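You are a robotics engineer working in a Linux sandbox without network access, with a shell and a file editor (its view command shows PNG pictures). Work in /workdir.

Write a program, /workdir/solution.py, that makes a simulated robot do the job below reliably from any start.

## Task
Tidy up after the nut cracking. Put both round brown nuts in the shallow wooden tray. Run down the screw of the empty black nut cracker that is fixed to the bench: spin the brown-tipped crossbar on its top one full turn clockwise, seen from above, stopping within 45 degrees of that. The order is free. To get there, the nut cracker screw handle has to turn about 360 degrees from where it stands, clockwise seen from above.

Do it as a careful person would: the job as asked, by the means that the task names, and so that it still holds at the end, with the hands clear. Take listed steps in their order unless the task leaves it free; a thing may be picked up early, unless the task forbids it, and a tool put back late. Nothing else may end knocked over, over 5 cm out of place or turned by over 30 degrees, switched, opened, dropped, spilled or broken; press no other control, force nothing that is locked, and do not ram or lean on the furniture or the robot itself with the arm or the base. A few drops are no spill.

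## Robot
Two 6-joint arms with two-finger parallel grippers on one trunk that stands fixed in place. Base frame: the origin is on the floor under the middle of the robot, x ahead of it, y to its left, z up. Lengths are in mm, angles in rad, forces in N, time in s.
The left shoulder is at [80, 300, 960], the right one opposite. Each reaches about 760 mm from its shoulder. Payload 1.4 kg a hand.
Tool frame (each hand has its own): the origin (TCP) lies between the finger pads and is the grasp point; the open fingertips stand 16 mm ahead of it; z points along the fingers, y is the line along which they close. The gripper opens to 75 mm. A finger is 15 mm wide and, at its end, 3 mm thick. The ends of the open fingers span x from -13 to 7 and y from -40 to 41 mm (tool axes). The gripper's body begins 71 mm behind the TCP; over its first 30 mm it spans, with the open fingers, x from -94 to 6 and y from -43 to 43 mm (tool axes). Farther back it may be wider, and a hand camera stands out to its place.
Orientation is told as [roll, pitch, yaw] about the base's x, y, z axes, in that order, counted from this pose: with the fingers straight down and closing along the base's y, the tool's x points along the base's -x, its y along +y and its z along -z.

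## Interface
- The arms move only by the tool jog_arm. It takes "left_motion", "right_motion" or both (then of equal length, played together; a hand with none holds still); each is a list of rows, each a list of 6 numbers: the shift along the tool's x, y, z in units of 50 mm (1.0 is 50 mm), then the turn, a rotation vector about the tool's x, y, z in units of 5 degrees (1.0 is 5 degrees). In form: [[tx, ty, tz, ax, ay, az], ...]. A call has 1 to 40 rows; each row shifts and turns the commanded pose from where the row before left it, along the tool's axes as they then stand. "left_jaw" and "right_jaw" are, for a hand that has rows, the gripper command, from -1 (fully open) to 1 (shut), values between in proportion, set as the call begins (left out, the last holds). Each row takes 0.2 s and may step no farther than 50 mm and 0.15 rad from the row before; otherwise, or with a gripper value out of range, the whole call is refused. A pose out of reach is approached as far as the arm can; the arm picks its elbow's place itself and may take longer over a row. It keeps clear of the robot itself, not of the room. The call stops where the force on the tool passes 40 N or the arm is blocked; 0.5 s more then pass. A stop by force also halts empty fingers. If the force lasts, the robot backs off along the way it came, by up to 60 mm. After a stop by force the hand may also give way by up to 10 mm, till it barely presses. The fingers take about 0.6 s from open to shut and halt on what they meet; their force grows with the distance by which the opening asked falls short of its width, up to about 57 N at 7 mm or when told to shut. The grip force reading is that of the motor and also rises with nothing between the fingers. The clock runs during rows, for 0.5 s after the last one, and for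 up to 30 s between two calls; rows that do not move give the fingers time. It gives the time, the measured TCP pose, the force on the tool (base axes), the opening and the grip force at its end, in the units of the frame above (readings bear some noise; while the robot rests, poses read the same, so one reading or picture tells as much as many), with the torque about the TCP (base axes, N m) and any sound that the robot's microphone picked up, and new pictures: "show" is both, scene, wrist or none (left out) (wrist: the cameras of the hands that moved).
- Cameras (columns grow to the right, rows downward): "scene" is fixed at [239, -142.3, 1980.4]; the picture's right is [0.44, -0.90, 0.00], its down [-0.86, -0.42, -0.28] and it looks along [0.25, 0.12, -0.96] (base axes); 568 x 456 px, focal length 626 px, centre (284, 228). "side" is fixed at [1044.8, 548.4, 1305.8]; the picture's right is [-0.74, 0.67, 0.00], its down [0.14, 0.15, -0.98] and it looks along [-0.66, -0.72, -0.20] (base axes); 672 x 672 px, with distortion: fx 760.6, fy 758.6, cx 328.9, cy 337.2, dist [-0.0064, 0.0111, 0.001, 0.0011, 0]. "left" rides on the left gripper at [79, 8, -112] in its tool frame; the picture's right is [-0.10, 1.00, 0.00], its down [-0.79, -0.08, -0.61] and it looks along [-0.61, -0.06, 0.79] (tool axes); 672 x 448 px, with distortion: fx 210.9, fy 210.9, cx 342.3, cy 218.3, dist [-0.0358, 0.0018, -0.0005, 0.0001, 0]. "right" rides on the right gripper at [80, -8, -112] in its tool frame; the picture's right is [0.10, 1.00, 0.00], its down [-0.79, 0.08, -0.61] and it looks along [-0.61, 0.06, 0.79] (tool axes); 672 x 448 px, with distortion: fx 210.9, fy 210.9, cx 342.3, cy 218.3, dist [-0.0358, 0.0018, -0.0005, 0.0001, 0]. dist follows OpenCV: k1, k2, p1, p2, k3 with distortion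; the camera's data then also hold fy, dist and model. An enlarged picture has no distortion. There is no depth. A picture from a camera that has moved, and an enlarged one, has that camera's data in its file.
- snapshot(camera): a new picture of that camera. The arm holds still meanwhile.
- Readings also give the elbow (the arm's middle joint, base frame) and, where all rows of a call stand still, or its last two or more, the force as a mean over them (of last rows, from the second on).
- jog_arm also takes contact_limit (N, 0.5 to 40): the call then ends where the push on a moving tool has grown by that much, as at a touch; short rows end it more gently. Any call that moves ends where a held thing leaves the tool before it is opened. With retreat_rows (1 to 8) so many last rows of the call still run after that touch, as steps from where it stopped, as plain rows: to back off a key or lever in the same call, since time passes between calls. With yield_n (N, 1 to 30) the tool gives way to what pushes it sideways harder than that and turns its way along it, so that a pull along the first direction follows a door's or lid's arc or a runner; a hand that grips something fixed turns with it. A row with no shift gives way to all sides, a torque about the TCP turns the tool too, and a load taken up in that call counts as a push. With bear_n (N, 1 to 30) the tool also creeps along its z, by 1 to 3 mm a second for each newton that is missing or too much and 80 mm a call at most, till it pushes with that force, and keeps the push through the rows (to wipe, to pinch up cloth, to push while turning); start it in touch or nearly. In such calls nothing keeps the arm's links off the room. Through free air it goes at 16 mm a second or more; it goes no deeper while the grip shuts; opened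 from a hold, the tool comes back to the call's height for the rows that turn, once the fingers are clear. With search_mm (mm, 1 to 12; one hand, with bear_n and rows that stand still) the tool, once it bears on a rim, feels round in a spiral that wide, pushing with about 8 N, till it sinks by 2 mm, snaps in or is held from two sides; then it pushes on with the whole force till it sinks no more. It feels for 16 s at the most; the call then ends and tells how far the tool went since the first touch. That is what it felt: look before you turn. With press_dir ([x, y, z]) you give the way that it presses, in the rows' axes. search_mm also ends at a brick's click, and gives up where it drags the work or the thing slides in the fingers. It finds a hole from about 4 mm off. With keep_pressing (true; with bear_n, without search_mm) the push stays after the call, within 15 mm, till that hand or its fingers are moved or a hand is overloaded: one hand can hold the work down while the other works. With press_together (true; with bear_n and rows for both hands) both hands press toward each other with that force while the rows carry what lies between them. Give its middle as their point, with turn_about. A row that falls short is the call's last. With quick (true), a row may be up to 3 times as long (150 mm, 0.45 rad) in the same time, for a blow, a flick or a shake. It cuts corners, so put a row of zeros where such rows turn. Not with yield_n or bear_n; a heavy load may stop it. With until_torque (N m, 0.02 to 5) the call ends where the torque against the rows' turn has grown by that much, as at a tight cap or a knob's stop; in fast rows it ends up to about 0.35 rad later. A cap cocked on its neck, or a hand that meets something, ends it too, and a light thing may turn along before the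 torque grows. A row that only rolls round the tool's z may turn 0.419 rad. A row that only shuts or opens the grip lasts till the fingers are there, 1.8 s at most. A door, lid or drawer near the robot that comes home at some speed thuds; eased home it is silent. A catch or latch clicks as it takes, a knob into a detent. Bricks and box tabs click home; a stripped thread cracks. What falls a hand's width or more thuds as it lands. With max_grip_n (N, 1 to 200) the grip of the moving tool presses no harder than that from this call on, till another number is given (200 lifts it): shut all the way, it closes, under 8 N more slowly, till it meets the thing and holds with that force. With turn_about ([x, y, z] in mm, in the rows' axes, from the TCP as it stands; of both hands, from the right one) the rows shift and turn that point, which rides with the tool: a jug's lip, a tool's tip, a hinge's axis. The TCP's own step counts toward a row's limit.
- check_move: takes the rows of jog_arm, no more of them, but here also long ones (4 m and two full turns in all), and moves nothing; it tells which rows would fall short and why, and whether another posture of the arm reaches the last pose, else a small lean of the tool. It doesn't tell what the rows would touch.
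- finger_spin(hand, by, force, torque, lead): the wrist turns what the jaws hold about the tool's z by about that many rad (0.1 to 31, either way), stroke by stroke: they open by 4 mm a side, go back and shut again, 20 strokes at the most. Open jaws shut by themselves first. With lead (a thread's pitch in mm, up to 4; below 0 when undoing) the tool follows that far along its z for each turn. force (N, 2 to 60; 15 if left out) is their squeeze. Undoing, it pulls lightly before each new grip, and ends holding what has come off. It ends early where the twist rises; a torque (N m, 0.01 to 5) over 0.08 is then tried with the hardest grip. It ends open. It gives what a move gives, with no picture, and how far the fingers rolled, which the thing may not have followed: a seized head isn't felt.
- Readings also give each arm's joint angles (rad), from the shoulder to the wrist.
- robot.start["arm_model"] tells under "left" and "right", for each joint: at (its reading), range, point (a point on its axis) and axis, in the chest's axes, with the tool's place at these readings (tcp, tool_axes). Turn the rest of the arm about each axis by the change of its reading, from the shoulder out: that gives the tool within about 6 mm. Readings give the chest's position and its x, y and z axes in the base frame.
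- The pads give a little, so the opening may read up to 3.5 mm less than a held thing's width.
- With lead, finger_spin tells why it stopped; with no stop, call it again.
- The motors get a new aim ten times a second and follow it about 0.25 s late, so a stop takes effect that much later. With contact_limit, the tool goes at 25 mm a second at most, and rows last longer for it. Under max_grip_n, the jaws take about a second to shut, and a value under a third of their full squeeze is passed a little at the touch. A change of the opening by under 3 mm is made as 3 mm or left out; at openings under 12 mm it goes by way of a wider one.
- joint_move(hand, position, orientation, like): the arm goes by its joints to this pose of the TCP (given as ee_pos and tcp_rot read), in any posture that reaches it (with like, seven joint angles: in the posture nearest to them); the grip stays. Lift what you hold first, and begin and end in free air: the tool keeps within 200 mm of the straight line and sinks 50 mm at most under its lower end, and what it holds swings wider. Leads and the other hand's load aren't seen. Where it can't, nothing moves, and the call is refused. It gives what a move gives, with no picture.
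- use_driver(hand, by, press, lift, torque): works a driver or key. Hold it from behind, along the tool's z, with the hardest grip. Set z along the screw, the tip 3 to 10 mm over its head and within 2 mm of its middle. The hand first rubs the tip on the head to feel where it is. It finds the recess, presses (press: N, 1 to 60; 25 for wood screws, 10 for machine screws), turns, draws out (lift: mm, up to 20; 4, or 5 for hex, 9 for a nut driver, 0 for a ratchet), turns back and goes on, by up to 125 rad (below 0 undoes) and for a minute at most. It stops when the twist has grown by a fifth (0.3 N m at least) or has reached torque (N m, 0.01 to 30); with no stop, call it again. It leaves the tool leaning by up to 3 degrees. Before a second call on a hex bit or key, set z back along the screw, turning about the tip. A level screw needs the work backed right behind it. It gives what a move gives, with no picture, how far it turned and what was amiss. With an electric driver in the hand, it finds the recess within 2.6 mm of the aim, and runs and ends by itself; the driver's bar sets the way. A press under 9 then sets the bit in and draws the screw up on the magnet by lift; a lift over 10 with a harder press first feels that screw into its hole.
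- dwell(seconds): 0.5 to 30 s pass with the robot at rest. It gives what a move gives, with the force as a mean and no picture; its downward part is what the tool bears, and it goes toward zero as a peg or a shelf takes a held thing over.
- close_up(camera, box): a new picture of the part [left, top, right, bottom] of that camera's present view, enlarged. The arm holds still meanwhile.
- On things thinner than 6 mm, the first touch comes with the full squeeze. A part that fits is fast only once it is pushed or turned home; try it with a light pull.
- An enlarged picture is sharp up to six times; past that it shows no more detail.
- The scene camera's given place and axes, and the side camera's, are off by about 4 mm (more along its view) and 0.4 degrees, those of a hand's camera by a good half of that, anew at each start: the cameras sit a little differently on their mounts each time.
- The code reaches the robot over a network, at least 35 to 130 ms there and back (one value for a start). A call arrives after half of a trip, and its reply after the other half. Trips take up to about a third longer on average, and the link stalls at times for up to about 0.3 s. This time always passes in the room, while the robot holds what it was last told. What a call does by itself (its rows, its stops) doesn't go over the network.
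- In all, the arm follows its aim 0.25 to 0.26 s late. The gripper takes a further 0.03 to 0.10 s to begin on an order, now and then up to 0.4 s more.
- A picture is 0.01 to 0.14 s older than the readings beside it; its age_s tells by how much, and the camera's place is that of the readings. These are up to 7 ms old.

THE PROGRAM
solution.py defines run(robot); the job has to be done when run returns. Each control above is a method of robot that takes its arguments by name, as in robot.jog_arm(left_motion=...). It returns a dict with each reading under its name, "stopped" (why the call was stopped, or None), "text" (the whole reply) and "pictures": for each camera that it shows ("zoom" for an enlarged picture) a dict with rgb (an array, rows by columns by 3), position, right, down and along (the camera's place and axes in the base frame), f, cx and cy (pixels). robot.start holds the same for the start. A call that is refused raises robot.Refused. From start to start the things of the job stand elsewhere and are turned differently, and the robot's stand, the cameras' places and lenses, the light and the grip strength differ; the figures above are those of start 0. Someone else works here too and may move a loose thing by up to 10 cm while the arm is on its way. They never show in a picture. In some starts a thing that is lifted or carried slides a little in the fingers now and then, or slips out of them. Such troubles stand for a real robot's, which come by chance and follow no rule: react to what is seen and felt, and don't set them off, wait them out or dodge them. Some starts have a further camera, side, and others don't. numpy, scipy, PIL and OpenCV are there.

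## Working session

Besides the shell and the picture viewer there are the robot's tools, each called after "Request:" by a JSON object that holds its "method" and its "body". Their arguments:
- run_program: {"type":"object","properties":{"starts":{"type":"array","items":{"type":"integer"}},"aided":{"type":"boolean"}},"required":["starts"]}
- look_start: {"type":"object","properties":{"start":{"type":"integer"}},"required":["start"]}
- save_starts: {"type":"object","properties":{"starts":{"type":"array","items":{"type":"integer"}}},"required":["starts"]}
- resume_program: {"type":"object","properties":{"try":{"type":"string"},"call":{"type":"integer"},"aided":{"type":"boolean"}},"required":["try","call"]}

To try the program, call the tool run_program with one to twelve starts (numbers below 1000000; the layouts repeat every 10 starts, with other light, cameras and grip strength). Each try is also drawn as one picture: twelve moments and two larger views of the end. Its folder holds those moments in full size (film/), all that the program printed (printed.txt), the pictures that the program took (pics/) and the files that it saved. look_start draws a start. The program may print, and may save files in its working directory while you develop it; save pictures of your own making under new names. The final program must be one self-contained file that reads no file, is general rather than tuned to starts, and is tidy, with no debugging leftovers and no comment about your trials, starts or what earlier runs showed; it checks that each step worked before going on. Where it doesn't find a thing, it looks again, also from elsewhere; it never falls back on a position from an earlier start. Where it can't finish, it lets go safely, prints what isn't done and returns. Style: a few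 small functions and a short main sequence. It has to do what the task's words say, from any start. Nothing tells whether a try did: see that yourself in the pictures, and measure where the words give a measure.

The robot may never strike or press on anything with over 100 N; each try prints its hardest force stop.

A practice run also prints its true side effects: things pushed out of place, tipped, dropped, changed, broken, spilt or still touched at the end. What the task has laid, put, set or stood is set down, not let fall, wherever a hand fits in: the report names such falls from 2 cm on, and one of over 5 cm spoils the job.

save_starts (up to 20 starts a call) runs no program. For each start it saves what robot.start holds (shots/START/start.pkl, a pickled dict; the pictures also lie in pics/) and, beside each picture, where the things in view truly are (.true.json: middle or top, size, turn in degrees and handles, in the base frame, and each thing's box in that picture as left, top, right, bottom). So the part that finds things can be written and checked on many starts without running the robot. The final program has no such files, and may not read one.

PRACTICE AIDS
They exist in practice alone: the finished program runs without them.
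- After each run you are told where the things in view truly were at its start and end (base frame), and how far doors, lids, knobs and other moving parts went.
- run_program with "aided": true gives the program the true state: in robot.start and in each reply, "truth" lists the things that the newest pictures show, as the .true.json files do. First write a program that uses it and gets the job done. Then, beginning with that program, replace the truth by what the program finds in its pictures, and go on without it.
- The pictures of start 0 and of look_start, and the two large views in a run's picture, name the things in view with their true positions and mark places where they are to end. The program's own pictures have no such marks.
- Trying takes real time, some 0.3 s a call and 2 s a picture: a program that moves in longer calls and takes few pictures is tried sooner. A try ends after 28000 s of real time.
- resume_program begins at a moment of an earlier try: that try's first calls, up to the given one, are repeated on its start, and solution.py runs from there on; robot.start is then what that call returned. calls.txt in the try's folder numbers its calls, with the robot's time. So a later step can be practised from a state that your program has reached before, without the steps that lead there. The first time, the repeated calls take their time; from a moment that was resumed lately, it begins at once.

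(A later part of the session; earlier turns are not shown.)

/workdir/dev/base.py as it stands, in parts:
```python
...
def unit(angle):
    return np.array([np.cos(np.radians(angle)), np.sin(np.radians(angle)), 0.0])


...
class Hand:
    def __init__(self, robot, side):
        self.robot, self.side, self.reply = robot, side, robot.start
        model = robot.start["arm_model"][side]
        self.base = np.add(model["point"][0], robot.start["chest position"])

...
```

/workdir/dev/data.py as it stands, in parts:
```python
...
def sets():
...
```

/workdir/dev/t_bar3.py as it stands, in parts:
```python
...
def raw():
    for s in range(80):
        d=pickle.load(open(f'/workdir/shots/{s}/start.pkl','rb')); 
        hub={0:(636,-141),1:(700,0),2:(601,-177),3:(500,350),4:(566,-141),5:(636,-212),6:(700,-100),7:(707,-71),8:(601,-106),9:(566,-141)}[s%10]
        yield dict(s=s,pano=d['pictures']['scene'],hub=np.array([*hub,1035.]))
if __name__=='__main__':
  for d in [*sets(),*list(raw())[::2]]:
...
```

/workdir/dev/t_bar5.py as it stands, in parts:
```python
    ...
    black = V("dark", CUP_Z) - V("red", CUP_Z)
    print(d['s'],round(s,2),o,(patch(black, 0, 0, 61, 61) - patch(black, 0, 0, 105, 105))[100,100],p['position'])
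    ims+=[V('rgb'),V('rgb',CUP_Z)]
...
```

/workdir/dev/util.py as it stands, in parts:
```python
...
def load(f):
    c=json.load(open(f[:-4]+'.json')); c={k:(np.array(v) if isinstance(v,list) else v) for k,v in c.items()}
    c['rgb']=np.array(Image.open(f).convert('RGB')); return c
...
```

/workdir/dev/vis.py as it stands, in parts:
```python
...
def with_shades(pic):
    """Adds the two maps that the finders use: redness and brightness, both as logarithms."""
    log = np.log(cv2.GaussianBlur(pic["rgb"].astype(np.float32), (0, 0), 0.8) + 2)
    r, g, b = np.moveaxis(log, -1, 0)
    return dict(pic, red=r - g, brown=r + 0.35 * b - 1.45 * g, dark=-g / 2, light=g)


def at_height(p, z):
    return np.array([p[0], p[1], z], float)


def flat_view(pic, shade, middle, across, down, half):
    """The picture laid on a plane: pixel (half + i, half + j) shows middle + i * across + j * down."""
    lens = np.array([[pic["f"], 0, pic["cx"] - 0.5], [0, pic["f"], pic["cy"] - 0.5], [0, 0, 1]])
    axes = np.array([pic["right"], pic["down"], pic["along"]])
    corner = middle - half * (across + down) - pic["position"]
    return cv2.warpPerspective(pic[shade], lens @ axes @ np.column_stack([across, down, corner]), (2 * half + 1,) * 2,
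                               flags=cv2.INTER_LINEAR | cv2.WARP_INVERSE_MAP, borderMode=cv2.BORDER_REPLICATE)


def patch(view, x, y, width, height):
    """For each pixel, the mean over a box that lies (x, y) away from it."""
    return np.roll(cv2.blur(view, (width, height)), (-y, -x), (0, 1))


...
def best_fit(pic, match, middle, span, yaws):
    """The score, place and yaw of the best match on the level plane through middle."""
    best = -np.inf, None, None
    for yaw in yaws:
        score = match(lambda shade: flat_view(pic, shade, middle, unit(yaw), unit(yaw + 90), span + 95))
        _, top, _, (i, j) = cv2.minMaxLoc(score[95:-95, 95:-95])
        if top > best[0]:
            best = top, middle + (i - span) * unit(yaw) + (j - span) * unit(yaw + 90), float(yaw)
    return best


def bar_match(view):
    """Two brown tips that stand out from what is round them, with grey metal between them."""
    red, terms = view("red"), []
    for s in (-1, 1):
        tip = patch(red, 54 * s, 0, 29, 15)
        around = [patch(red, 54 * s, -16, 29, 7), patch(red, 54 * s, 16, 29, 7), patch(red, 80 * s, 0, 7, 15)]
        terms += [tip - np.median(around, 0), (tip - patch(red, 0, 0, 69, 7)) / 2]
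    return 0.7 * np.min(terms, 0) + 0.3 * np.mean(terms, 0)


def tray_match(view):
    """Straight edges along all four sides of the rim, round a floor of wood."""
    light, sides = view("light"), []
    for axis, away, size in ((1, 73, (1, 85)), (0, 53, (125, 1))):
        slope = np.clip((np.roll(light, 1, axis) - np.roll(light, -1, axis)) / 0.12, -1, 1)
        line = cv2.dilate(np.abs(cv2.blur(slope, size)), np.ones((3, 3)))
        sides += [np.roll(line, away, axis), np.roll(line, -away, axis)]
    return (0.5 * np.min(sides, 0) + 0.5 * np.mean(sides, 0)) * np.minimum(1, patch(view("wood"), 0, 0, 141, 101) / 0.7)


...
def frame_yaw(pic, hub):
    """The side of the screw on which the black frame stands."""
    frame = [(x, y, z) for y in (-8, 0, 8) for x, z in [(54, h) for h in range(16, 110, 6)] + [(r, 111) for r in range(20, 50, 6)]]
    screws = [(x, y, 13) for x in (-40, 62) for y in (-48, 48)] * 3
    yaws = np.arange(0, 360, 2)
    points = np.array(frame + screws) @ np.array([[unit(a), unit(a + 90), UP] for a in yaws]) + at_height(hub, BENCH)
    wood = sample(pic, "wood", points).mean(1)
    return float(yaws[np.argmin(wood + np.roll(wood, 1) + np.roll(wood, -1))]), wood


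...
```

View /tmp/m.png

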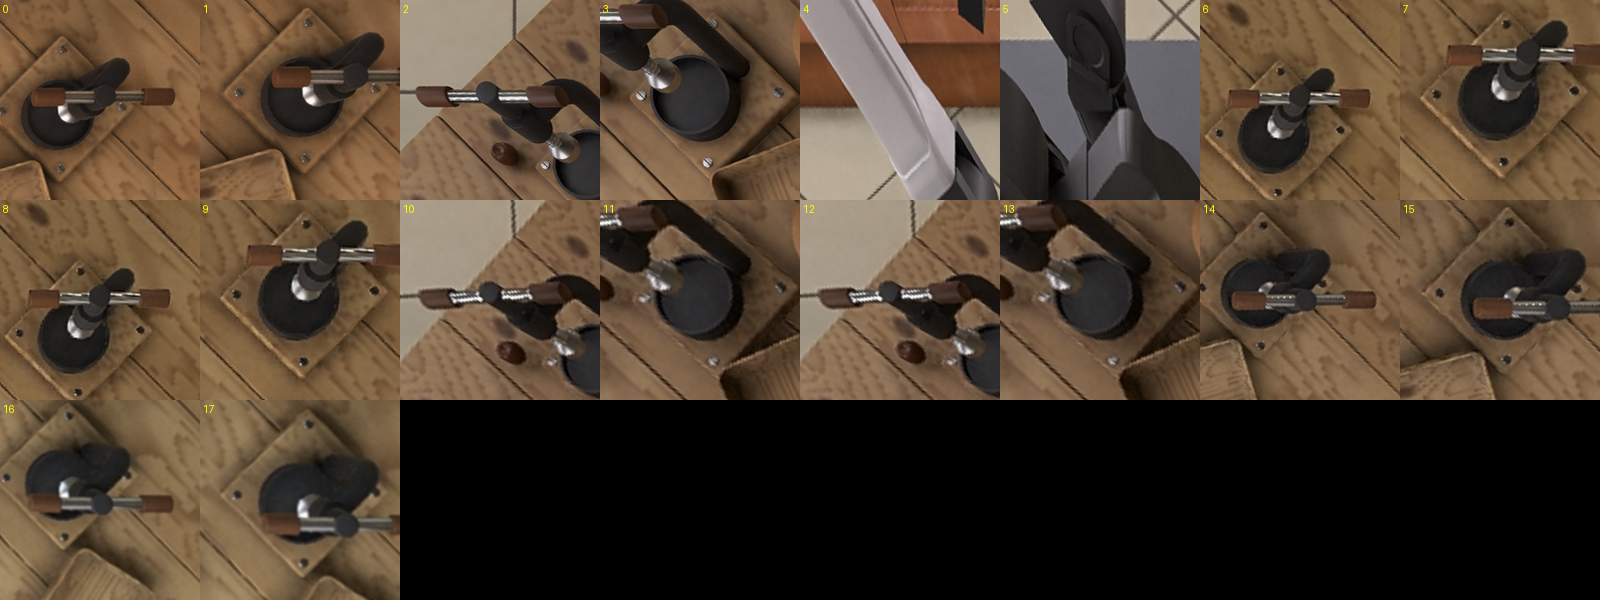

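```bash
cd /workdir/dev; cat > t_bar4.py <<'E'
from t_bar3 import *
def fit(pic, match, middle, span, yaws, avoid=None):
    best = -np.inf, None, None; false=-9
    for yaw in yaws:
        score = match(lambda shade, z=middle[2]: flat_view(pic, shade, at_height(middle,z), unit(yaw), unit(yaw + 90), span + 95))[95:-95, 95:-95].copy()
        _, top, _, (i, j) = cv2.minMaxLoc(score)
        if top > best[0]:
            best = top, middle + (i - span) * unit(yaw) + (j - span) * unit(yaw + 90), float(yaw)
        d=avoid-middle; cv2.circle(score,(int(d@unit(yaw))+span,int(d@unit(yaw+90))+span),70,-9,-1); false=max(false,score.max())
    return best,false
def bar4(view):
    brown, red, ends = view("brown"), view("red"), []
    for s in (-1, 1):
        tip = [patch(v, 54 * s, 0, 29, 13) for v in (brown, red)]
        steps = [tip[0] - patch(brown, *box) for box in ((54 * s, -15, 29, 7), (54 * s, 15, 29, 7), (80 * s, 0, 7, 15))]
        steps += [(tip[1] - patch(red, *box)) / 2 for box in ((22 * s, 0, 29, 7), (0, 0, 17, 17))]
        ends.append(sum(np.minimum(step / 0.15, 1) for step in steps) / 5)
    cup = [patch(v, 0, 0, 61, 61) - patch(v, 0, 0, 141, 141) for v in (view("dark", CUP_Z), -2 * view("red", CUP_Z))]
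    return np.minimum(*ends) * np.clip(np.minimum(*cup) / 0.13, 0, 1)
if __name__=='__main__':
  R=list(raw())
  for d in [*sets(),*R[3::10],*R[::2]]:
    p=with_shades(d['pano']); t=time.time()
    (s,c,y),f=fit(p,bar4,np.array([650,0,BAR_Z]),520,range(0,180,6),d['hub'])
    print(d['s'],f"{s:.2f} {np.linalg.norm((c-d['hub'])[:2]):.0f} f{f:.2f}",end=' | ',flush=True)
E
timeout 570 python3 t_bar4.py
```

```text
1 0.97 5 f0.26 | 3 1.00 2 f0.42 | 12 1.00 5 f0.30 | 17 1.00 9 f0.29 | 20 1.00 3 f0.35 | 33 0.99 17 f0.40 | 41 0.91 9 f0.44 | 43 0.65 19 f0.51 | 44 1.00 9 f0.32 | 46 1.00 4 f0.47 | 48 1.00 8 f0.31 | 55 1.00 8 f0.34 | 63 0.99 8 f0.45 | 67 1.00 6 f0.62 | 3 0.98 2 f0.38 | 13 0.94 14 f0.32 | 23 1.00 9 f0.31 | 33 0.95 16 f0.38 | 43 0.54 17 f0.34 | 53 0.96 11 f0.33 | 63 0.97 8 f0.45 | 73 1.00 6 f0.26 | 0 0.86 6 f0.59 | 2 0.74 16 f0.31 | 4 0.95 5 f0.57 | 6 1.00 9 f0.53 | 8 1.00 5 f0.35 | 10 1.00 8 f0.30 | 12 1.00 3 f0.23 | 14 0.98 7 f0.30 | 16 0.94 2 f0.44 | 18 0.82 11 f0.58 | 20 1.00 4 f0.43 | 22 0.79 8 f0.31 | 24 1.00 6 f0.48 | 26 1.00 6 f0.49 | 28 0.97 6 f0.51 | 30 0.85 11 f0.32 | 32 1.00 4 f0.31 | 34 1.00 6 f0.41 | 36 0.98 6 f0.52 | 38 1.00 7 f0.48 | 40 1.00 10 f0.42 | 42 0.99 7 f0.49 | 44 1.00 10 f0.38 | 46 0.99 3 f0.50 | 48 0.99 8 f0.47 | 50 0.76 2 f0.58 | 52 0.99 8 f0.22 | 54 0.81 7 f0.36 | 56 0.98 15 f0.53 | 58 1.00 13 f0.35 | 60 0.98 2 f0.42 | 62 0.98 5 f0.51 | 64 1.00 4 f0.35 | 66 1.00 3 f0.43 | 68 1.00 6 f0.52 | 70 0.99 4 f0.44 | 72 1.00 8 f0.42 | 74 0.99 6 f0.47 | 76 1.00 6 f0.50 | 78 1.00 9 f0.30 | 
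```

```bash
cd /workdir/dev; cat > sol.py <<'E'
"""Puts both nuts in the tray, then runs the nut cracker's screw down by one turn.

Lengths are in mm, angles in degrees. A pose is (x, y, z, heading, tilt), where the tilt
leans the fingers from straight down toward the heading.
"""
from itertools import product

import cv2
import numpy as np
from scipy.spatial.transform import Rotation

BENCH = 880.0
NUT_Z, CUP_Z, RIM_Z, BAR_Z = BENCH + 11.5, BENCH + 22, BENCH + 25, BENCH + 154
TRAY_FLOOR, PLATE = 4.5, 12.0
UP = np.array([0.0, 0.0, 1.0])
DOWN = np.diag([-1.0, 1.0, -1.0])
HOLD = np.array([-1.0, 0.0, 9.0])        # a held nut's middle, tool frame
FINGERTIP = np.array([0.0, 0.0, 14.0])
OPENING, LIFT = 42.0, 40.0
PUSH_TILT = 78.0


class Trouble(Exception):
    """A step did not work out."""


# ---------------------------------------------------------------- geometry

def unit(angle):
    return np.array([np.cos(np.radians(angle)), np.sin(np.radians(angle)), 0.0])


def bearing(v):
    return np.degrees(np.arctan2(v[1], v[0]))


def normal(v):
    return v / np.linalg.norm(v, axis=-1, keepdims=True)


def at_height(p, z):
    return np.array([p[0], p[1], z], float)


def within(point, middle, yaw, half_length, half_width):
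    return abs((point - middle) @ unit(yaw)) < half_length and abs((point - middle) @ unit(yaw + 90)) < half_width


def attitude(pose):
    """The tool's axes, as columns, for a pose or an array of poses."""
    angles = np.reshape(pose, (-1, 5))[:, [4, 3]] * [-1, 1]
    return (Rotation.from_euler("yz", angles, degrees=True).as_matrix() @ DOWN).reshape(np.shape(pose)[:-1] + (3, 3))


def pose_with(tool_point, point, heading, tilt):
    """The pose that brings a point of the tool frame to a point of the room."""
    pose = np.array([*point, heading, tilt], float)
    return shifted(pose, along=-tool_point)


def shifted(pose, along=(0, 0, 0), rise=0.0):
    """The pose moved along its own axes and upward."""
    moved = np.array(pose, float)
    moved[..., :3] += attitude(pose) @ np.asarray(along, float) + rise * UP
    return moved


# ---------------------------------------------------------------- pictures

def project(pic, points):
    v = np.asarray(points, float) - pic["position"]
    depth = np.maximum(v @ pic["along"], 1e-6)
    return np.stack([pic["cx"] + pic["f"] * (v @ pic["right"]) / depth,
                     pic["cy"] + pic["f"] * (v @ pic["down"]) / depth], -1)


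def with_shades(pic):
    """Adds maps of logarithmic colour ratios, whose steps hardly depend on the light."""
    r, g, b = cv2.split(np.log(cv2.GaussianBlur(pic["rgb"].astype(np.float32), (0, 0), 0.8) + 2))
    return dict(pic, red=r - g, brown=r + 0.35 * b - 1.45 * g, dark=-g / 2)


def with_wood(pic, hub):
    """Adds a map of what has the colour of the bench round the cracker."""
    level = np.median(flat_view(pic, "red", at_height(hub, BENCH), unit(0), unit(90), 140))
    return dict(pic, wood=(np.abs(pic["red"] - level - 0.03) < 0.11).astype(np.float32))


def zoom(robot, camera, point, half):
    """An enlarged picture of what lies round a point, given as the camera stood at the start."""
    pic = robot.start["pictures"][camera]
    size = np.array(pic["rgb"].shape[1::-1])
    margin = half * pic["f"] / ((point - pic["position"]) @ pic["along"])
    middle = np.clip(project(pic, point), 0, size)
    box = np.clip([middle - margin, middle + margin], 0, size).astype(int)
    return with_shades(robot.close_up(camera=camera, box=box.ravel().tolist())["pictures"]["zoom"])


def panorama(robot, camera, n=3):
    """The camera's whole view, n times enlarged."""
    whole = robot.start["pictures"][camera]
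    size = np.array(whole["rgb"].shape[1::-1])
    f, cx, cy = (n * whole[key] for key in ("f", "cx", "cy"))
    rgb = np.zeros((n * size[1], n * size[0], 3), np.uint8)
    for cell in map(np.array, product(range(n), repeat=2)):
        box = np.clip([cell * size // n - 3, (cell + 1) * size // n + 3], 0, size)
        tile = robot.close_up(camera=camera, box=box.ravel().tolist())["pictures"]["zoom"]
        k = f / tile["f"]
        place = np.array([[k, 0, cx - 0.5 - k * (tile["cx"] - 0.5)], [0, k, cy - 0.5 - k * (tile["cy"] - 0.5)]])
        cv2.warpAffine(tile["rgb"], place, rgb.shape[1::-1], rgb, borderMode=cv2.BORDER_TRANSPARENT)
    return with_shades(dict(tile, rgb=rgb, f=f, cx=cx, cy=cy))


def flat_view(pic, shade, middle, across, down, half):
    """The picture laid on a plane: pixel (half + i, half + j) shows middle + i * across + j * down."""
    lens = np.array([[pic["f"], 0, pic["cx"] - 0.5], [0, pic["f"], pic["cy"] - 0.5], [0, 0, 1]])
    axes = np.array([pic["right"], pic["down"], pic["along"]])
    corner = middle - half * (across + down) - pic["position"]
    return cv2.warpPerspective(pic[shade], lens @ axes @ np.column_stack([across, down, corner]), (2 * half + 1,) * 2,
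                               flags=cv2.INTER_LINEAR | cv2.WARP_INVERSE_MAP, borderMode=cv2.BORDER_REPLICATE)


def patch(view, x, y, width, height):
    """For each pixel, the mean over a box that lies (x, y) away from it."""
    return np.roll(cv2.blur(view, (width, height)), (-y, -x), (0, 1))


# ---------------------------------------------------------------- finding things

def best_fit(pic, match, middle, span, yaws):
    """The score, place and yaw of the best match on the level plane through middle."""
    best = -np.inf, None, None
    for yaw in yaws:
        def view(shade, z=middle[2]):
            return flat_view(pic, shade, at_height(middle, z), unit(yaw), unit(yaw + 90), span + 95)

        _, top, _, (i, j) = cv2.minMaxLoc(match(view)[95:-95, 95:-95])
        if top > best[0]:
            best = top, middle + (i - span) * unit(yaw) + (j - span) * unit(yaw + 90), float(yaw)
    return best


def bar_match(view):
    """Two brown tips that stand out from what is round them, with grey metal between them."""
    brown, red, ends = view("brown"), view("red"), []
    for s in (-1, 1):
        tip_brown, tip_red = (patch(v, 54 * s, 0, 29, 13) for v in (brown, red))
        steps = [tip_brown - patch(brown, *box) for box in ((54 * s, -15, 29, 7), (54 * s, 15, 29, 7), (80 * s, 0, 7, 15))]
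        steps += [(tip_red - patch(red, *box)) / 2 for box in ((22 * s, 0, 29, 7), (0, 0, 17, 17))]
        ends.append(sum(np.minimum(step / 0.15, 1 + step) for step in steps) / 5)
    return np.minimum(*ends)


def cracker_match(view):
    """The crossbar, above a cup that is darker and greyer than the plate round it."""
    cup = [patch(v, 0, 0, 61, 61) - patch(v, 0, 0, 141, 141) for v in (view("dark", CUP_Z), -2 * view("red", CUP_Z))]
    return bar_match(view) * np.clip(np.minimum(*cup) / 0.13, 0, 1)


def tray_match(view):
    """Straight edges along all four sides of the rim, round a floor of wood."""
    dark, sides = view("dark"), []
    for axis, away, size in ((1, 73, (1, 85)), (0, 53, (125, 1))):
        slope = np.clip((np.roll(dark, 1, axis) - np.roll(dark, -1, axis)) / 0.06, -1, 1)
        line = cv2.dilate(np.abs(cv2.blur(slope, size)), np.ones((3, 3)))
        sides += [np.roll(line, away, axis), np.roll(line, -away, axis)]
    return (np.min(sides, 0) + np.mean(sides, 0)) / 2 * np.minimum(1, patch(view("wood"), 0, 0, 141, 101) / 0.7)


def frame_yaw(pic, hub):
    """The side of the screw on which the black frame stands."""
    column = [(54, y, z) for y in (-8, 0, 8) for z in range(16, 110, 6)]
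    arm = [(x, y, 111) for y in (-8, 0, 8) for x in range(20, 50, 6)]
    screws = [(x, y, 13) for x in (-40, 62) for y in (-48, 48)] * 3
    yaws = np.arange(0, 360, 2)
    points = np.array(column + arm + screws) @ np.array([[unit(a), unit(a + 90), UP] for a in yaws]) + at_height(hub, BENCH)
    wood = cv2.remap(pic["wood"], (project(pic, points) - 0.5).astype(np.float32), None, cv2.INTER_LINEAR).mean(1)
    return float(yaws[np.argmin(wood + np.roll(wood, 1) + np.roll(wood, -1))])


def ellipse(half_width, half_height):
    return np.array([(unit(a)[:2] * [half_width, half_height], unit(a)[:2]) for a in range(0, 360, 12)])


# Outlines are rows of a point and its outward normal, across and down as a camera sees them.
NUT_TOP, NUT_SIDE = ellipse(12.1, 12.1), ellipse(12.1, 12.9)
POST_SIDE = np.array([((s * x, y), (s * nx, ny)) for s in (-1, 1) for x, y, nx, ny in
                      2 * [(3, -8, 0, -1), (8, -8, 0, -1), (13.5, 27, 0, -1), (10, 59, 0, 1), (13.5, 58, 0, 1)]
                      + [(10.6, y, 1, 0) for y in range(-5, 22, 5)] + [(15.6, y, 1, 0) for y in range(30, 57, 5)]])


def outline_fit(pic, shade, guess, outline, span, sizes=(1.0,), rolls=(0,)):
    """The score and place of the outline's best fit near guess; its size tells how far off it is."""
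    ray, half, best = guess - pic["position"], 2 * span + 150, (-np.inf, None)
    for roll in rolls:
        across = Rotation.from_rotvec(np.radians(roll) * normal(ray)).apply(normal(np.cross(ray, UP))) / 2
        down = np.cross(normal(ray), across)
        view = cv2.GaussianBlur(flat_view(pic, shade, guess, across, down, half), (0, 0), 1.2)
        for size in sizes:
            inner, outer = (np.array([cv2.getRectSubPix(view, (4 * span + 1,) * 2, tuple(half + 2 * size * p + s * n))
                                      for p, n in outline]) for s in (-2.4, 2.4))
            _, top, _, (i, j) = cv2.minMaxLoc(np.tanh((inner - outer) / 0.2).mean(0))
            if top > best[0]:
                best = top, pic["position"] + (ray + (i - 2 * span) * across + (j - 2 * span) * down) / size
    return best


def find_nuts(pic, hub, span=450):
    """The places of the two nuts, or of as many as can be seen."""
    middle = at_height(hub, NUT_Z)
    view = flat_view(pic, "brown", middle, unit(0), unit(90), span)
    blobs, fits, nuts = patch(view, 0, 0, 19, 19) - patch(view, 0, 0, 45, 45), [], []
    for _ in range(80):
        i, j = cv2.minMaxLoc(blobs)[3]
        cv2.circle(blobs, (i, j), 16, -1, -1)
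        fits.append(outline_fit(pic, "brown", middle + [i - span, j - span, 0], NUT_TOP, 8))
    for score, point in sorted(fits, key=lambda fit: -fit[0]):
        ray = point - pic["position"]
        nut = point + ray * (NUT_Z - point[2]) / ray[2]
        if score > 0.53 and all(np.linalg.norm(nut - other) > 18 for other in nuts):
            nuts.append(nut)
    return nuts[:2]


class Bench:
    """What is known of the things on the bench."""

    def __init__(self, robot, hands):
        self.robot, self.hands = robot, hands
        self.hub = self.bar = self.frame = self.tray = self.tray_yaw = self.camera = self.pic = None
        self.nuts, self.turned = [], 0.0

    def views(self):
        """Pictures of the bench, each from elsewhere or with the arms elsewhere."""
        for aside in (0, 170):
            for hand in self.hands:
                hand.park(self, aside)
            yield "scene", panorama(self.robot, "scene")
        if "side" in self.robot.start["pictures"]:
            yield "side", panorama(self.robot, "side")

    def survey(self):
        """Looks until the cracker, the tray and a loose nut or both nuts have been seen."""
        tray_seen = False
        for camera, pic in self.views():
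            if self.hub is None and not self.find_cracker(pic):
                continue
            tray_seen = tray_seen or self.find_tray(camera, pic)
            if tray_seen:
                self.nuts = [self.settled(nut) for nut in find_nuts(pic, self.hub)]
                if self.loose_nuts() or len(self.nuts) == 2:
                    return
        raise Trouble(f"cannot see {'both nuts' if tray_seen else 'the cracker' if self.hub is None else 'the tray'}")

    def find_cracker(self, pic):
        score, hub, bar = best_fit(pic, cracker_match, np.array([650, 0, BAR_Z]), 520, range(0, 180, 6))
        if score > 0.5:
            _, self.hub, self.bar = best_fit(pic, bar_match, hub, 8, bar + np.arange(-8, 9))
            self.frame = frame_yaw(with_wood(pic, hub), self.hub)
        return score > 0.5

    def find_tray(self, camera, pic):
        pic = with_wood(pic, self.hub)
        score, tray, yaw = best_fit(pic, tray_match, at_height(self.hub, RIM_Z), 450, range(0, 180, 2))
        if score > 0.55:
            self.tray, self.tray_yaw, self.camera, self.pic = tray, yaw, camera, pic
        return score > 0.55

    def tray_moved(self):
        """Whether what the hand leaves visible of the tray no longer looks as it did."""
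        now = with_wood(zoom(self.robot, self.camera, self.tray, 130), self.hub)
        fine, clear = [], 1
        for pic in (self.pic, now):
            dark, wood = (flat_view(pic, shade, self.tray, unit(self.tray_yaw), unit(self.tray_yaw + 90), 80)[20:-20]
                          for shade in ("dark", "wood"))
            fine.append(cv2.GaussianBlur(dark, (0, 0), 1) - cv2.GaussianBlur(dark, (0, 0), 3))
            clear = clear * (cv2.blur(wood, (15, 15)) > 0.95)
        return clear.mean() > 0.1 and np.corrcoef(fine[0][clear > 0], fine[1][clear > 0])[0, 1] < 0.45

    def follow_bar(self, expected=0.0):
        """Measures the crossbar and adds what it has turned, taken within 90 degrees of what is expected."""
        pic = zoom(self.robot, "scene", self.hub, 130)
        score, _, bar = best_fit(pic, bar_match, self.hub, 8, range(0, 180, 2))
        if score < 0.45:
            raise Trouble("cannot see the crossbar")
        self.turned += expected + (self.bar - bar - expected + 90) % 180 - 90
        self.bar = bar

    def in_tray(self, point):
        return within(point, self.tray, self.tray_yaw, 73, 53)

    def settled(self, point):
        """Where the middle of a nut is that lies at this place."""
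        on_plate = within(point, self.hub + 10 * unit(self.frame), self.frame, 62, 60)
        return at_height(point, NUT_Z + TRAY_FLOOR * self.in_tray(point) + PLATE * on_plate)

    def loose_nuts(self):
        return [nut for nut in self.nuts if not self.in_tray(nut)]

    def solids(self, but=None):
        """Upright blocks: middle, yaw, half length, half width, rounding, and bottom and top above the bench."""
        if self.hub is None or self.tray is None:
            return []
        hub, back = self.hub, unit(self.frame)
        blocks = [(hub + 10 * back, self.frame, 62, 60, 0, 0, PLATE), (hub, 0, 0, 0, 41, 0, 28), (hub, 0, 0, 0, 16, 50, 162),
                  (hub + 54 * back, 0, 0, 0, 12, 0, 123), (hub + 27 * back, self.frame, 27, 0, 12, 99, 123),
                  (hub, self.bar, 63, 0, 9, 144, 163)]
        for turn, away, half in ((0, 73, 53), (90, 53, 73), (180, 73, 53), (270, 53, 73)):
            blocks.append((self.tray + away * unit(self.tray_yaw + turn), self.tray_yaw + turn, 0, half, 2, 0, 25))
        return blocks + [(nut, 0, 0, 0, 12.5, 0, nut[2] + 12 - BENCH) for nut in self.nuts if nut is not but]


# ---------------------------------------------------------------- planning

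def hand_balls():
    """The hand as balls (x, y, z, radius; tool frame), strung along its edges."""
    y = OPENING / 2
    half = [((4, y + 1.5, 14, 2), (-3, y + 11, -55, 11)), ((-5, y + 1.5, 14, 2), (-52, y + 8, -42, 8)),
            ((-52, y + 8, -42, 8), (-84, y + 11, -58, 11)), ((-83, 31, -73, 12), (-4, 31, -73, 12))]
    middle = [((-83, -31, -73, 12), (-83, 31, -73, 12)), ((-45, 0, -100, 28), (-45, 0, -190, 28)),
              ((-85, 0, -95, 15), (-100, 0, -170, 40)), ((-10, 0, -120, 10), (70, 0, -120, 10)),
              ((88, -8, -118, 19), (88, 8, -118, 19))]
    rods = [*half, *np.multiply(half, [1, -1, 1, 1]), *middle]
    return np.concatenate([np.linspace(a, b, 2 + int(np.linalg.norm(np.subtract(a, b)) / (10 + a[3]))) for a, b in rods])


BALLS = hand_balls()


def room(poses, solids):
    """How far the hand is from the nearest solid, and, but for its fingers, from the bench."""
    balls = poses[..., None, :3] + BALLS[:, :3] @ np.swapaxes(attitude(poses), -1, -2)
    height = balls[..., 2] - BENCH
    gap = np.where(BALLS[:, 2] < -60, height, np.inf)
    for middle, yaw, half_length, half_width, rounding, bottom, top in solids:
        x, y = (np.maximum(np.abs((balls - middle) @ unit(a)) - half, 0) for a, half in ((yaw, half_length), (yaw + 90, half_width)))
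        beside, beyond = np.hypot(x, y) - rounding, np.maximum(bottom - height, height - top)
        gap = np.minimum(gap, np.hypot(np.maximum(beside, 0), np.maximum(beyond, 0)) + np.minimum(np.maximum(beside, beyond), 0))
    return (gap - BALLS[:, 3]).min(-1)


def spare_reach(hand, poses):
    """How much farther the upper arm and forearm could stretch, or fold, at these poses."""
    axes = attitude(poses)
    wrist = poses[..., :3] + hand.offset + axes @ [-44, 0, -166.3] - hand.base
    outward = normal(wrist * [1, 1, 0])
    pointing = normal(np.stack([(axes[..., 2] * outward).sum(-1), axes[..., 2, 2]], -1))
    stretch = np.hypot((wrist * outward).sum(-1) - 20 - 74 * pointing[..., 0], wrist[..., 2] - 74 * pointing[..., 1])
    return np.minimum(516 - stretch, stretch - 130)


def best_hold(hand, nut, solids):
    """The merit (spare mm, less a little for awkwardness) and the pose of the best way to hold a nut at this place."""
    ways = np.array(list(product(range(-60, 61, 10), (20, 26, 32, 37, 41, 44, 47, 50))))
    poses = shifted(np.array([[*nut, bearing(nut - hand.base) + turn, tilt] for turn, tilt in ways]), -HOLD)
    near = np.array([poses, shifted(poses, (0, 0, -25)), shifted(poses, (0, 0, -70)), shifted(poses, rise=LIFT)])
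    spare = np.minimum(room(near, solids) - [[0], [0], [8], [0]], spare_reach(hand, near)).min(0)
    merit = np.minimum(spare, 18) - 0.03 * np.abs(ways[:, 0]) - 0.05 * np.abs(ways[:, 1] - 38)
    return merit.max(), poses[merit.argmax()]


def best_drop_off(hand, bench, solids):
    """The merit and pose for setting a nut down: in the tray, or else on the bench for the other hand."""
    def tray_spot(hand):
        spots = [bench.tray + x * unit(bench.tray_yaw) + y * unit(bench.tray_yaw + 90)
                 for x, y in product(range(-45, 46, 15), range(-24, 25, 12))]
        holds = [(best_hold(hand, bench.settled(spot), solids), np.linalg.norm(spot - bench.tray)) for spot in spots if free(spot)]
        return max(((merit - 0.03 * off, pose) for (merit, pose), off in holds), key=lambda hold: hold[0])

    def free(spot):
        return all(np.linalg.norm((spot - nut)[:2]) > 40 for nut in bench.nuts)

    options = [tray_spot(hand)]
    if options[0][0] < 6:
        other, = (h for h in bench.hands if h is not hand)
        onward = tray_spot(other)[0]
        for radius, angle in product((105, 125, 145), range(0, 360, 12)):
            spot = at_height(bench.hub + radius * unit(angle), NUT_Z)
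            bare = flat_view(bench.pic, "wood", at_height(spot, BENCH), unit(0), unit(90), 25).mean() > 0.9
            if bare and free(spot) and not within(spot, bench.tray, bench.tray_yaw, 105, 85):
                merit, pose = best_hold(hand, spot, solids)
                options.append((min(merit, best_hold(other, spot, solids)[0], onward) - 6, pose))
    return max(options, key=lambda option: option[0])


def best_pick(bench):
    """The hand, loose nut and pose with which both taking and setting down go best."""
    plans = []
    for hand, nut in product(bench.hands, bench.loose_nuts()):
        merit, pose = best_hold(hand, nut, bench.solids(but=nut))
        if merit > -4:
            plans.append((min(merit, best_drop_off(hand, bench, bench.solids(but=nut))[0]), hand, nut, pose))
    if not plans or max(plan[0] for plan in plans) < -8:
        raise Trouble("no hand can bring a nut to the tray")
    return max(plans, key=lambda plan: plan[0])[1:]


def route(hand, goal, solids, rises):
    """A short way to the goal, by one bend, that keeps clear of the solids."""
    start = hand.pose
    steps = np.arange(-210, 211, 35)
    bends = (start + goal) / 2 + np.array([(x, y, z, 0, 0) for x, y, z in product(steps, steps, rises)])
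    paths = np.concatenate([np.linspace(start, bends, 12), np.linspace(bends, goal, 12)])
    lack = np.maximum(25 - np.minimum(room(paths, solids), spare_reach(hand, paths) + 15), 0)
    cost = np.linalg.norm(np.diff(paths[..., :3], axis=0), axis=-1).sum(0) + (lack ** 2).sum(0) / 4
    return [bends[cost.argmin()], goal]


# ---------------------------------------------------------------- moving

class Hand:
    """One arm. Its offset is how far its readings are off from the places that the survey gives."""

    def __init__(self, robot, side):
        self.robot, self.side, self.reply = robot, side, robot.start
        self.base = np.add(robot.start["chest position"], [60, 300 if side == "left" else -300, 0])
        self.offset, self.parked_at = np.zeros(3), None
        self.first_place, self.first_axes = self.read("ee_pos"), self.axes

    def read(self, name):
        return np.array(self.reply[f"{self.side}_{name}"])

    @property
    def axes(self):
        return Rotation.from_euler("xyz", self.read("tcp_rot")).as_matrix() @ DOWN

    @property
    def pose(self):
        heading = bearing(self.axes[:, 1]) - 90
        tilt = np.degrees(np.arctan2(self.axes[:, 2] @ unit(heading), -self.axes[2, 2]))
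        return np.array([*(self.read("ee_pos") - self.offset), (heading + 180) % 360 - 180, tilt])

    @property
    def holding(self):
        return 18 < self.read("gripper_width") < 30

    def jog(self, rows, **options):
        self.parked_at = None
        self.reply = self.robot.jog_arm(**{f"{self.side}_motion": np.asarray(rows).tolist()}, **options)
        return not self.reply["stopped"]

    def grip(self, opening):
        self.jog(np.zeros((4, 6)), max_grip_n=30, **{f"{self.side}_jaw": 1 - 2 * opening / 75})

    def go(self, poses, step=25.0, **options):
        """Moves straight from pose to pose; tells whether nothing stopped it."""
        last, axes, rows = self.pose, self.axes, []
        for goal in poses:
            count = int(max(np.linalg.norm((goal - last)[:3]) / step, np.linalg.norm((goal - last)[3:]) / 4)) + 1
            for pose in np.linspace(last, goal, count + 1)[1:]:
                turn = Rotation.from_matrix(axes.T @ attitude(pose)).as_rotvec(degrees=True)
                turn *= min(1, 8 / (np.linalg.norm(turn) + 1e-9))
                rows.append([*(axes.T @ (pose - last)[:3] / 50), *(turn / 5)])
                last, axes = pose, axes @ Rotation.from_rotvec(turn, degrees=True).as_matrix()
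        return all(self.jog(rows[i:i + 40], **options) for i in range(0, len(rows), 40))

    def creep(self, goal, touch=12):
        """Goes slowly to a pose and makes up for the joints' give; tells how far off it still is."""
        for _ in range(3):
            free = self.go([goal], 5, contact_limit=touch)
            off = np.linalg.norm((self.pose - goal)[:3])
            if off < 1.5 or not free:
                break
        return off

    def travel(self, goal, solids, rises=(0, 70, 140), step=25.0):
        if not self.go(route(self, goal, solids, rises), step):
            raise Trouble(f"the {self.side} hand was stopped on its way: {self.reply['stopped']}")

    def park(self, bench, aside=0):
        if self.parked_at != aside:
            if self.pose[2] < RIM_Z + 25:
                self.go([shifted(self.pose, (0, 0, -15), rise=30)], 8)
            place = self.base + [230 - aside / 2, np.sign(self.base[1]) * aside, 60]
            self.travel(np.array([*place, 0, 30]), bench.solids())
            self.parked_at = aside

    def sight(self, point, shade, outline, span, rolls=(0,)):
        """Finds a thing near this point with the hand's camera and takes the difference as the arm's offset."""
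        guess = point + self.offset
        seen_from_start = self.first_place + self.first_axes @ self.axes.T @ (guess - self.read("ee_pos"))
        pic = zoom(self.robot, self.side, seen_from_start, span + np.abs(outline).max() + 5)
        score, found = outline_fit(pic, shade, guess, outline, span, np.arange(0.88, 1.14, 0.01), rolls)
        if score > 0.45:
            self.offset = found - point
        return score > 0.45


# ---------------------------------------------------------------- the job

def pick(hand, bench, nut, pose):
    """Closes in on a nut by the hand's camera, grips it and lifts it."""
    hand.grip(OPENING)
    hand.travel(shifted(pose, (0, 0, -70)), bench.solids())
    for span, back in ((32, 25), (12, 0), (8, 0)):
        if not hand.sight(nut, "brown", NUT_SIDE, span):
            raise Trouble("the nut is not where it was seen")
        off = hand.creep(shifted(pose, (0, 0, -back)))
    if off > 6:
        raise Trouble("the fingers did not get round the nut")
    hand.grip(0)
    if not (hand.holding and hand.go([shifted(pose, rise=LIFT)], 6) and hand.holding):
        raise Trouble("the nut was not held")
    bench.nuts = [other for other in bench.nuts if other is not nut]


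def put(hand, bench):
    """Carries the held nut low over the bench and sets it down."""
    lifted = hand.pose
    for _ in range(3):
        _, pose = best_drop_off(hand, bench, bench.solids())
        above = shifted(pose, rise=NUT_Z + LIFT - bench.settled(pose[:3])[2])
        hand.travel(above, bench.solids(), rises=(0,), step=12)
        if not hand.holding:
            raise Trouble("the nut slipped out")
        if not bench.tray_moved():
            return set_down(hand, pose)
        hand.travel(lifted, bench.solids(), rises=(0,), step=12)
        if not bench.find_tray(bench.camera, panorama(bench.robot, bench.camera)):
            break
    hand.travel(lifted, bench.solids(), rises=(0,), step=12)
    set_down(hand, shifted(lifted, rise=-LIFT))


def set_down(hand, pose):
    hand.creep(shifted(pose, rise=12))
    hand.go([shifted(pose, rise=-2)], 3, contact_limit=6)
    hand.grip(OPENING)
    hand.go([shifted(hand.pose, (0, 0, -15), rise=30)], 6)


def let_go(hand):
    """Sets down whatever the hand still holds, right where it is."""
    if hand.holding:
        set_down(hand, pose_with(HOLD, at_height(hand.pose[:3] + hand.axes @ HOLD, NUT_Z), *hand.pose[3:]))


def tidy_nuts(bench):
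    for _ in range(12):
        bench.survey()
        if not bench.loose_nuts():
            return
        hand, nut, pose = best_pick(bench)
        try:
            pick(hand, bench, nut, pose)
            put(hand, bench)
        except Trouble as trouble:
            print("Trying again:", trouble)
            let_go(hand)
    raise Trouble("too many tries")


def push_bar(hand, bench, start, end):
    """Pushes one end of the crossbar round with shut fingers; angles count clockwise from the arm's side."""
    heading = bearing(bench.hub - hand.base)

    def fingertip(ahead, left, above=-10):
        return pose_with(FINGERTIP, bench.hub + ahead * unit(heading) + left * unit(heading + 90) + above * UP, heading, PUSH_TILT)

    def behind_bar(angle):
        ahead, left, _ = 53 * unit(192.5 - angle) * [1, 1, 1]
        return ahead, min(left, 1.1 * angle - 16)

    hand.grip(0)
    hand.travel(fingertip(-125, 0, 42), bench.solids())
    hand.creep(fingertip(-45, 0, 42))
    if not hand.sight(bench.hub, "dark", POST_SIDE, 35, range(-6, 7, 3)):
        raise Trouble("the hand's camera does not see the cracker")
    entry, exit_ = behind_bar(start - 30), behind_bar(end - 12)
    hand.go([fingertip(-115, 0, 42), fingertip(-115, entry[1])], 15)
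    hand.creep(fingertip(*entry))
    hand.go([fingertip(*behind_bar(a)) for a in np.linspace(start - 25, end, 20)], 6, contact_limit=30)
    hand.creep(fingertip(*behind_bar(end)), 30)
    hand.go([fingertip(*exit_), fingertip(-125, exit_[1])], 10)


def turn_screw(bench):
    if bench.hub is None:
        raise Trouble("cannot see the cracker")
    hand = min(bench.hands, key=lambda hand: np.linalg.norm(bench.hub - hand.base))
    for other in bench.hands:
        other.park(bench)
    bench.follow_bar()
    for _ in range(12):
        if bench.turned > 345:
            return
        start = (bearing(hand.base - bench.hub) - bench.bar + 52) % 180 - 52
        end = min(start + 360 - bench.turned, 140 if start > 30 else start + 100)
        push_bar(hand, bench, start, end)
        hand.park(bench)
        bench.follow_bar((end - start) / 2)
    raise Trouble(f"it has turned by only {bench.turned:.0f} degrees")


def run(robot):
    bench = Bench(robot, [Hand(robot, side) for side in ("left", "right")])
    for step, what in ((tidy_nuts, "the nuts are not both in the tray"), (turn_screw, "the screw is not run down")):
        try:
            step(bench)
        except (Trouble, robot.Refused) as trouble:
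            print(f"Not done: {what} ({trouble}).")
    for hand in bench.hands:
        let_go(hand)
        hand.park(bench)
E
cat > t_plan.py <<'E'
from sol import *
import pickle,time,sys
np.set_printoptions(suppress=True,precision=0,linewidth=200)
class R: pass
def mk(s):
    r=R(); r.start=pickle.load(open(f'/workdir/shots/{s}/start.pkl','rb'))
    b=Bench(r,[Hand(r,x) for x in('left','right')]); return b
if __name__=='__main__':
  print(len(BALLS))
  from data import sets
  for d in sets():
    b=mk(d['s']); p=with_shades(d['pano']); t=time.time()
    b.find_cracker(p); b.find_tray('scene',p); b.nuts=[b.settled(n) for n in find_nuts(p,b.hub)]
    print(d['s'],'hub',b.hub-d['hub'],b.bar,b.frame,'tray',b.tray-d['tray']['centre'],[min((n-m for m in d['nuts']),key=np.linalg.norm) for n in b.nuts],f'{time.time()-t:.0f}s')
    for k in range(5):
        if not b.loose_nuts(): break
        t=time.time(); h,n,pose=best_pick(b); m=best_hold(h,n,b.solids(but=n))[0]
        b.nuts=[o for o in b.nuts if o is not n]
        m2,p2=best_drop_off(h,b,b.solids()); spot=shifted(p2,HOLD)[:3]
        print('    ',h.side,pose,f'{m:.1f} room {room(pose,b.solids()):.0f} reach {spare_reach(h,pose):.0f} ->',p2,f'{m2:.1f} room {room(p2,b.solids()):.0f} reach {spare_reach(h,p2):.0f}',b.in_tray(spot),f'{time.time()-t:.1f}s')
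        b.nuts.append(spot)
E
timeout 570 python3 t_plan.py
```

```text
69
1 hub [ 4. -7. -1.] 46.0 358.0 tray [ 3. -3. 13.] [array([ 2., -6.,  0.]), array([ 1., -6.,  0.])] 7s
     right [ 581. -113.  898.   20.   37.] 17.9 room 40 reach 64 -> [576.  16. 898.  31.  41.] 10.8 room 22 reach 32 False 8.6s
     left [576.  22. 898. -28.  37.] 17.9 room 39 reach 33 -> [664. 135. 901.  -5.  47.] 16.8 room 18 reach 33 True 6.2s
     left [624. -14. 897.  -9.  50.] 4.8 room 6 reach 20 -> [710. 146. 901. -13.  50.] -5.8 room 3 reach 7 True 5.7s
3 hub [ 1. -4. -1.] 45.0 0.0 tray [ -0. -11.  13.] [array([ 0., -7.,  0.]), array([-1., -5.,  0.])] 6s
     left [363. 285. 898.  -3.  37.] 17.9 room 40 reach 104 -> [469. 489. 903.  25.  37.] 17.9 room 26 reach 157 True 6.3s
     left [432. 244. 898.  52.  41.] 16.1 room 28 reach 169 -> [498. 459. 902. -41.  41.] 3.6 room 7 reach 90 True 5.5s
12 hub [-2.  0. -1.] 0.0 310.0 tray [-3. -2. 13.] [array([-5., -1.,  0.]), array([-5., -2.,  0.])] 6s
     left [ 439. -110.  898.  -47.   37.] 17.9 room 40 reach 59 -> [580.  36. 903. -27.  37.] 17.9 room 25 reach 35 True 2.4s
     right [ 410. -207.  898.   15.   37.] 17.9 room 40 reach 150 -> [558. -10. 903.  60.  37.] 5.2 room 8 reach 26 True 7.1s
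17 hub [-1. 12. -1.] 0.0 314.0 tray [-5.  8. 13.] [array([-5., 10.,  0.]), array([-4., 10.,  0.])] 6s
     left [612.   1. 897. -28.  47.] 13.6 room 14 reach 35 -> [667. 125. 901. -16.  47.] 16.6 room 19 reach 30 True 6.2s
     right [ 641. -113.  897.   48.   47.] 5.0 room 6 reach 31 -> [596. -37. 897.  -4.  47.] 0.0 room 14 reach 44 False 4.2s
     left [597. -33. 897. -32.  47.] 13.6 room 14 reach 31 -> [669. 171. 902. -12.  44.] 6.0 room 7 reach 26 True 2.3s
20 hub [-4.  2. -1.] 0.0 316.0 tray [-5.  3. 13.] [array([-7.,  6.,  0.]), array([-7.,  5.,  0.])] 6s
     left [ 467. -116.  898.  -46.   37.] 17.9 room 27 reach 37 -> [547. -14. 903. -23.  37.] 17.6 room 19 reach 36 True 1.9s
     right [ 505. -218.  898.   10.   37.] 17.9 room 40 reach 158 -> [589. -27. 901. -13.  47.] 11.4 room 16 reach 28 True 0.3s
33 hub [ 9. 14. -1.] 43.0 2.0 tray [ 7.  9. 13.] [array([ 4., 10.,  0.]), array([ 4., 10.,  0.])] 6s
     left [367. 301. 898.   0.  37.] 17.9 room 40 reach 107 -> [476. 509. 903.  27.  37.] 17.9 room 25 reach 143 True 1.5s
     left [436. 260. 897.  45.  44.] 16.2 room 22 reach 191 -> [504. 479. 902. -39.  44.] 3.3 room 7 reach 83 True 3.5s
41 hub [-6.  7. -1.] 47.0 0.0 tray [-11.   7.  13.] [array([-9.,  5.,  0.]), array([-10.,   5.,   0.])] 6s
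     right [ 570. -103.  898.   21.   37.] 17.9 room 40 reach 70 -> [566.  29. 898.  33.  41.] 11.2 room 22 reach 34 False 8.8s
     left [566.  35. 898. -28.  37.] 17.9 room 34 reach 48 -> [665. 145. 901.  -4.  47.] 17.2 room 18 reach 35 True 6.6s
     left [614.  -3. 897.  -8.  47.] 5.6 room 9 reach 23 -> [622. 158. 903.  -4.  37.] 6.0 room 8 reach 37 True 6.1s
43 hub [ 8. 15. -1.] 44.0 264.0 tray [ 9. 11. 13.] [array([ 7., 12.,  0.]), array([ 7., 14.,  0.])] 6s
     left [370. 303. 898.   1.  37.] 17.9 room 40 reach 109 -> [478. 511. 903.  27.  37.] 17.9 room 26 reach 141 True 1.5s
     left [440. 263. 898.  55.  41.] 13.7 room 16 reach 164 -> [508. 482. 902. -39.  44.] 3.6 room 7 reach 80 True 2.3s
44 hub [10.  1. -1.] 0.0 316.0 tray [10.  0. 13.] [array([9., 2., 0.]), array([8., 4., 0.])] 6s
     left [473. -14. 898. -37.  37.] 17.9 room 40 reach 96 -> [625.  10. 901. -17.  47.] 10.2 room 13 reach 25 True 2.5s
     right [ 477. -187.  897.   36.   44.] 17.1 room 22 reach 190 -> [665. -19. 901.  25.  50.] -5.3 room -1 reach 8 True 5.8s
46 hub [ 0.  2. -1.] 45.0 358.0 tray [ 3. -0. 13.] [array([-1.,  0.,  0.]), array([-2.,  1.,  0.])] 6s
     left [599.   5. 897. -29.  44.] 17.7 room 22 reach 36 -> [594. 256. 903.  -5.  32.] 17.7 room 20 reach 57 True 6.4s
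     right [ 564. -151.  898.   16.   37.] 17.9 room 40 reach 90 -> [593. -27. 898.  27.  41.] 6.6 room 30 reach 38 False 4.6s
     left [593. -21. 897. -31.  44.] 14.9 room 22 reach 28 -> [620. 224. 901. -58.  47.] 12.6 room 17 reach 36 True 2.5s
48 hub [-7. -1. -1.] 0.0 314.0 tray [-8. -3. 13.] [array([-10.,  -3.,   0.]), array([-10.,  -1.,   0.])] 6s
     left [473. -35. 898. -39.  37.] 17.9 room 40 reach 85 -> [625.  58. 901.  -3.  47.] 16.6 room 19 reach 37 True 4.2s
     left [ 459. -170.  897.  -50.   44.] 17.7 room 22 reach 34 -> [586.  88. 903. -62.  37.] 4.1 room 7 reach 23 True 5.6s
55 hub [ 1.  7. -1.] -1.0 314.0 tray [-0.  8. 13.] [array([-1.,  9.,  0.]), array([-1.,  7.,  0.])] 6s
     right [ 555. -136.  898.    8.   41.] 17.6 room 23 reach 109 -> [649. -23. 901.  35.  50.] 6.5 room 8 reach 21 True 8.6s
     right [496. -69. 898.  28.  37.] 17.9 room 40 reach 120 -> [669. -65. 901.  31.  50.] 0.6 room 2 reach 20 True 6.4s
63 hub [-2. -9. -1.] 45.0 2.0 tray [ -5. -16.  13.] [array([ -4., -15.,   0.]), array([ -4., -13.,   0.])] 6s
     left [359. 277. 898.  -4.  37.] 17.9 room 40 reach 102 -> [464. 484. 903.  24.  37.] 17.9 room 26 reach 162 True 6.1s
     left [427. 237. 897.  41.  44.] 16.2 room 22 reach 187 -> [493. 454. 902. -41.  41.] 3.8 room 7 reach 95 True 5.4s
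67 hub [ 0. -4. -1.] 0.0 314.0 tray [ 0. -5. 13.] [array([-4., -3.,  0.]), array([-2., -4.,  0.])] 6s
     left [614. -12. 897. -29.  47.] 13.6 room 14 reach 27 -> [660. 116. 901. -17.  47.] 11.3 room 12 reach 34 True 6.2s
     right [ 642. -126.  897.   47.   50.] 3.5 room 5 reach 44 -> [597. -52. 897.  -6.  47.] -1.6 room 14 reach 49 False 4.1s
     left [598. -49. 897. -33.  47.] 9.2 room 14 reach 22 -> [675. 159. 901. -23.  47.] 4.4 room 6 reach 29 True 5.8s
```

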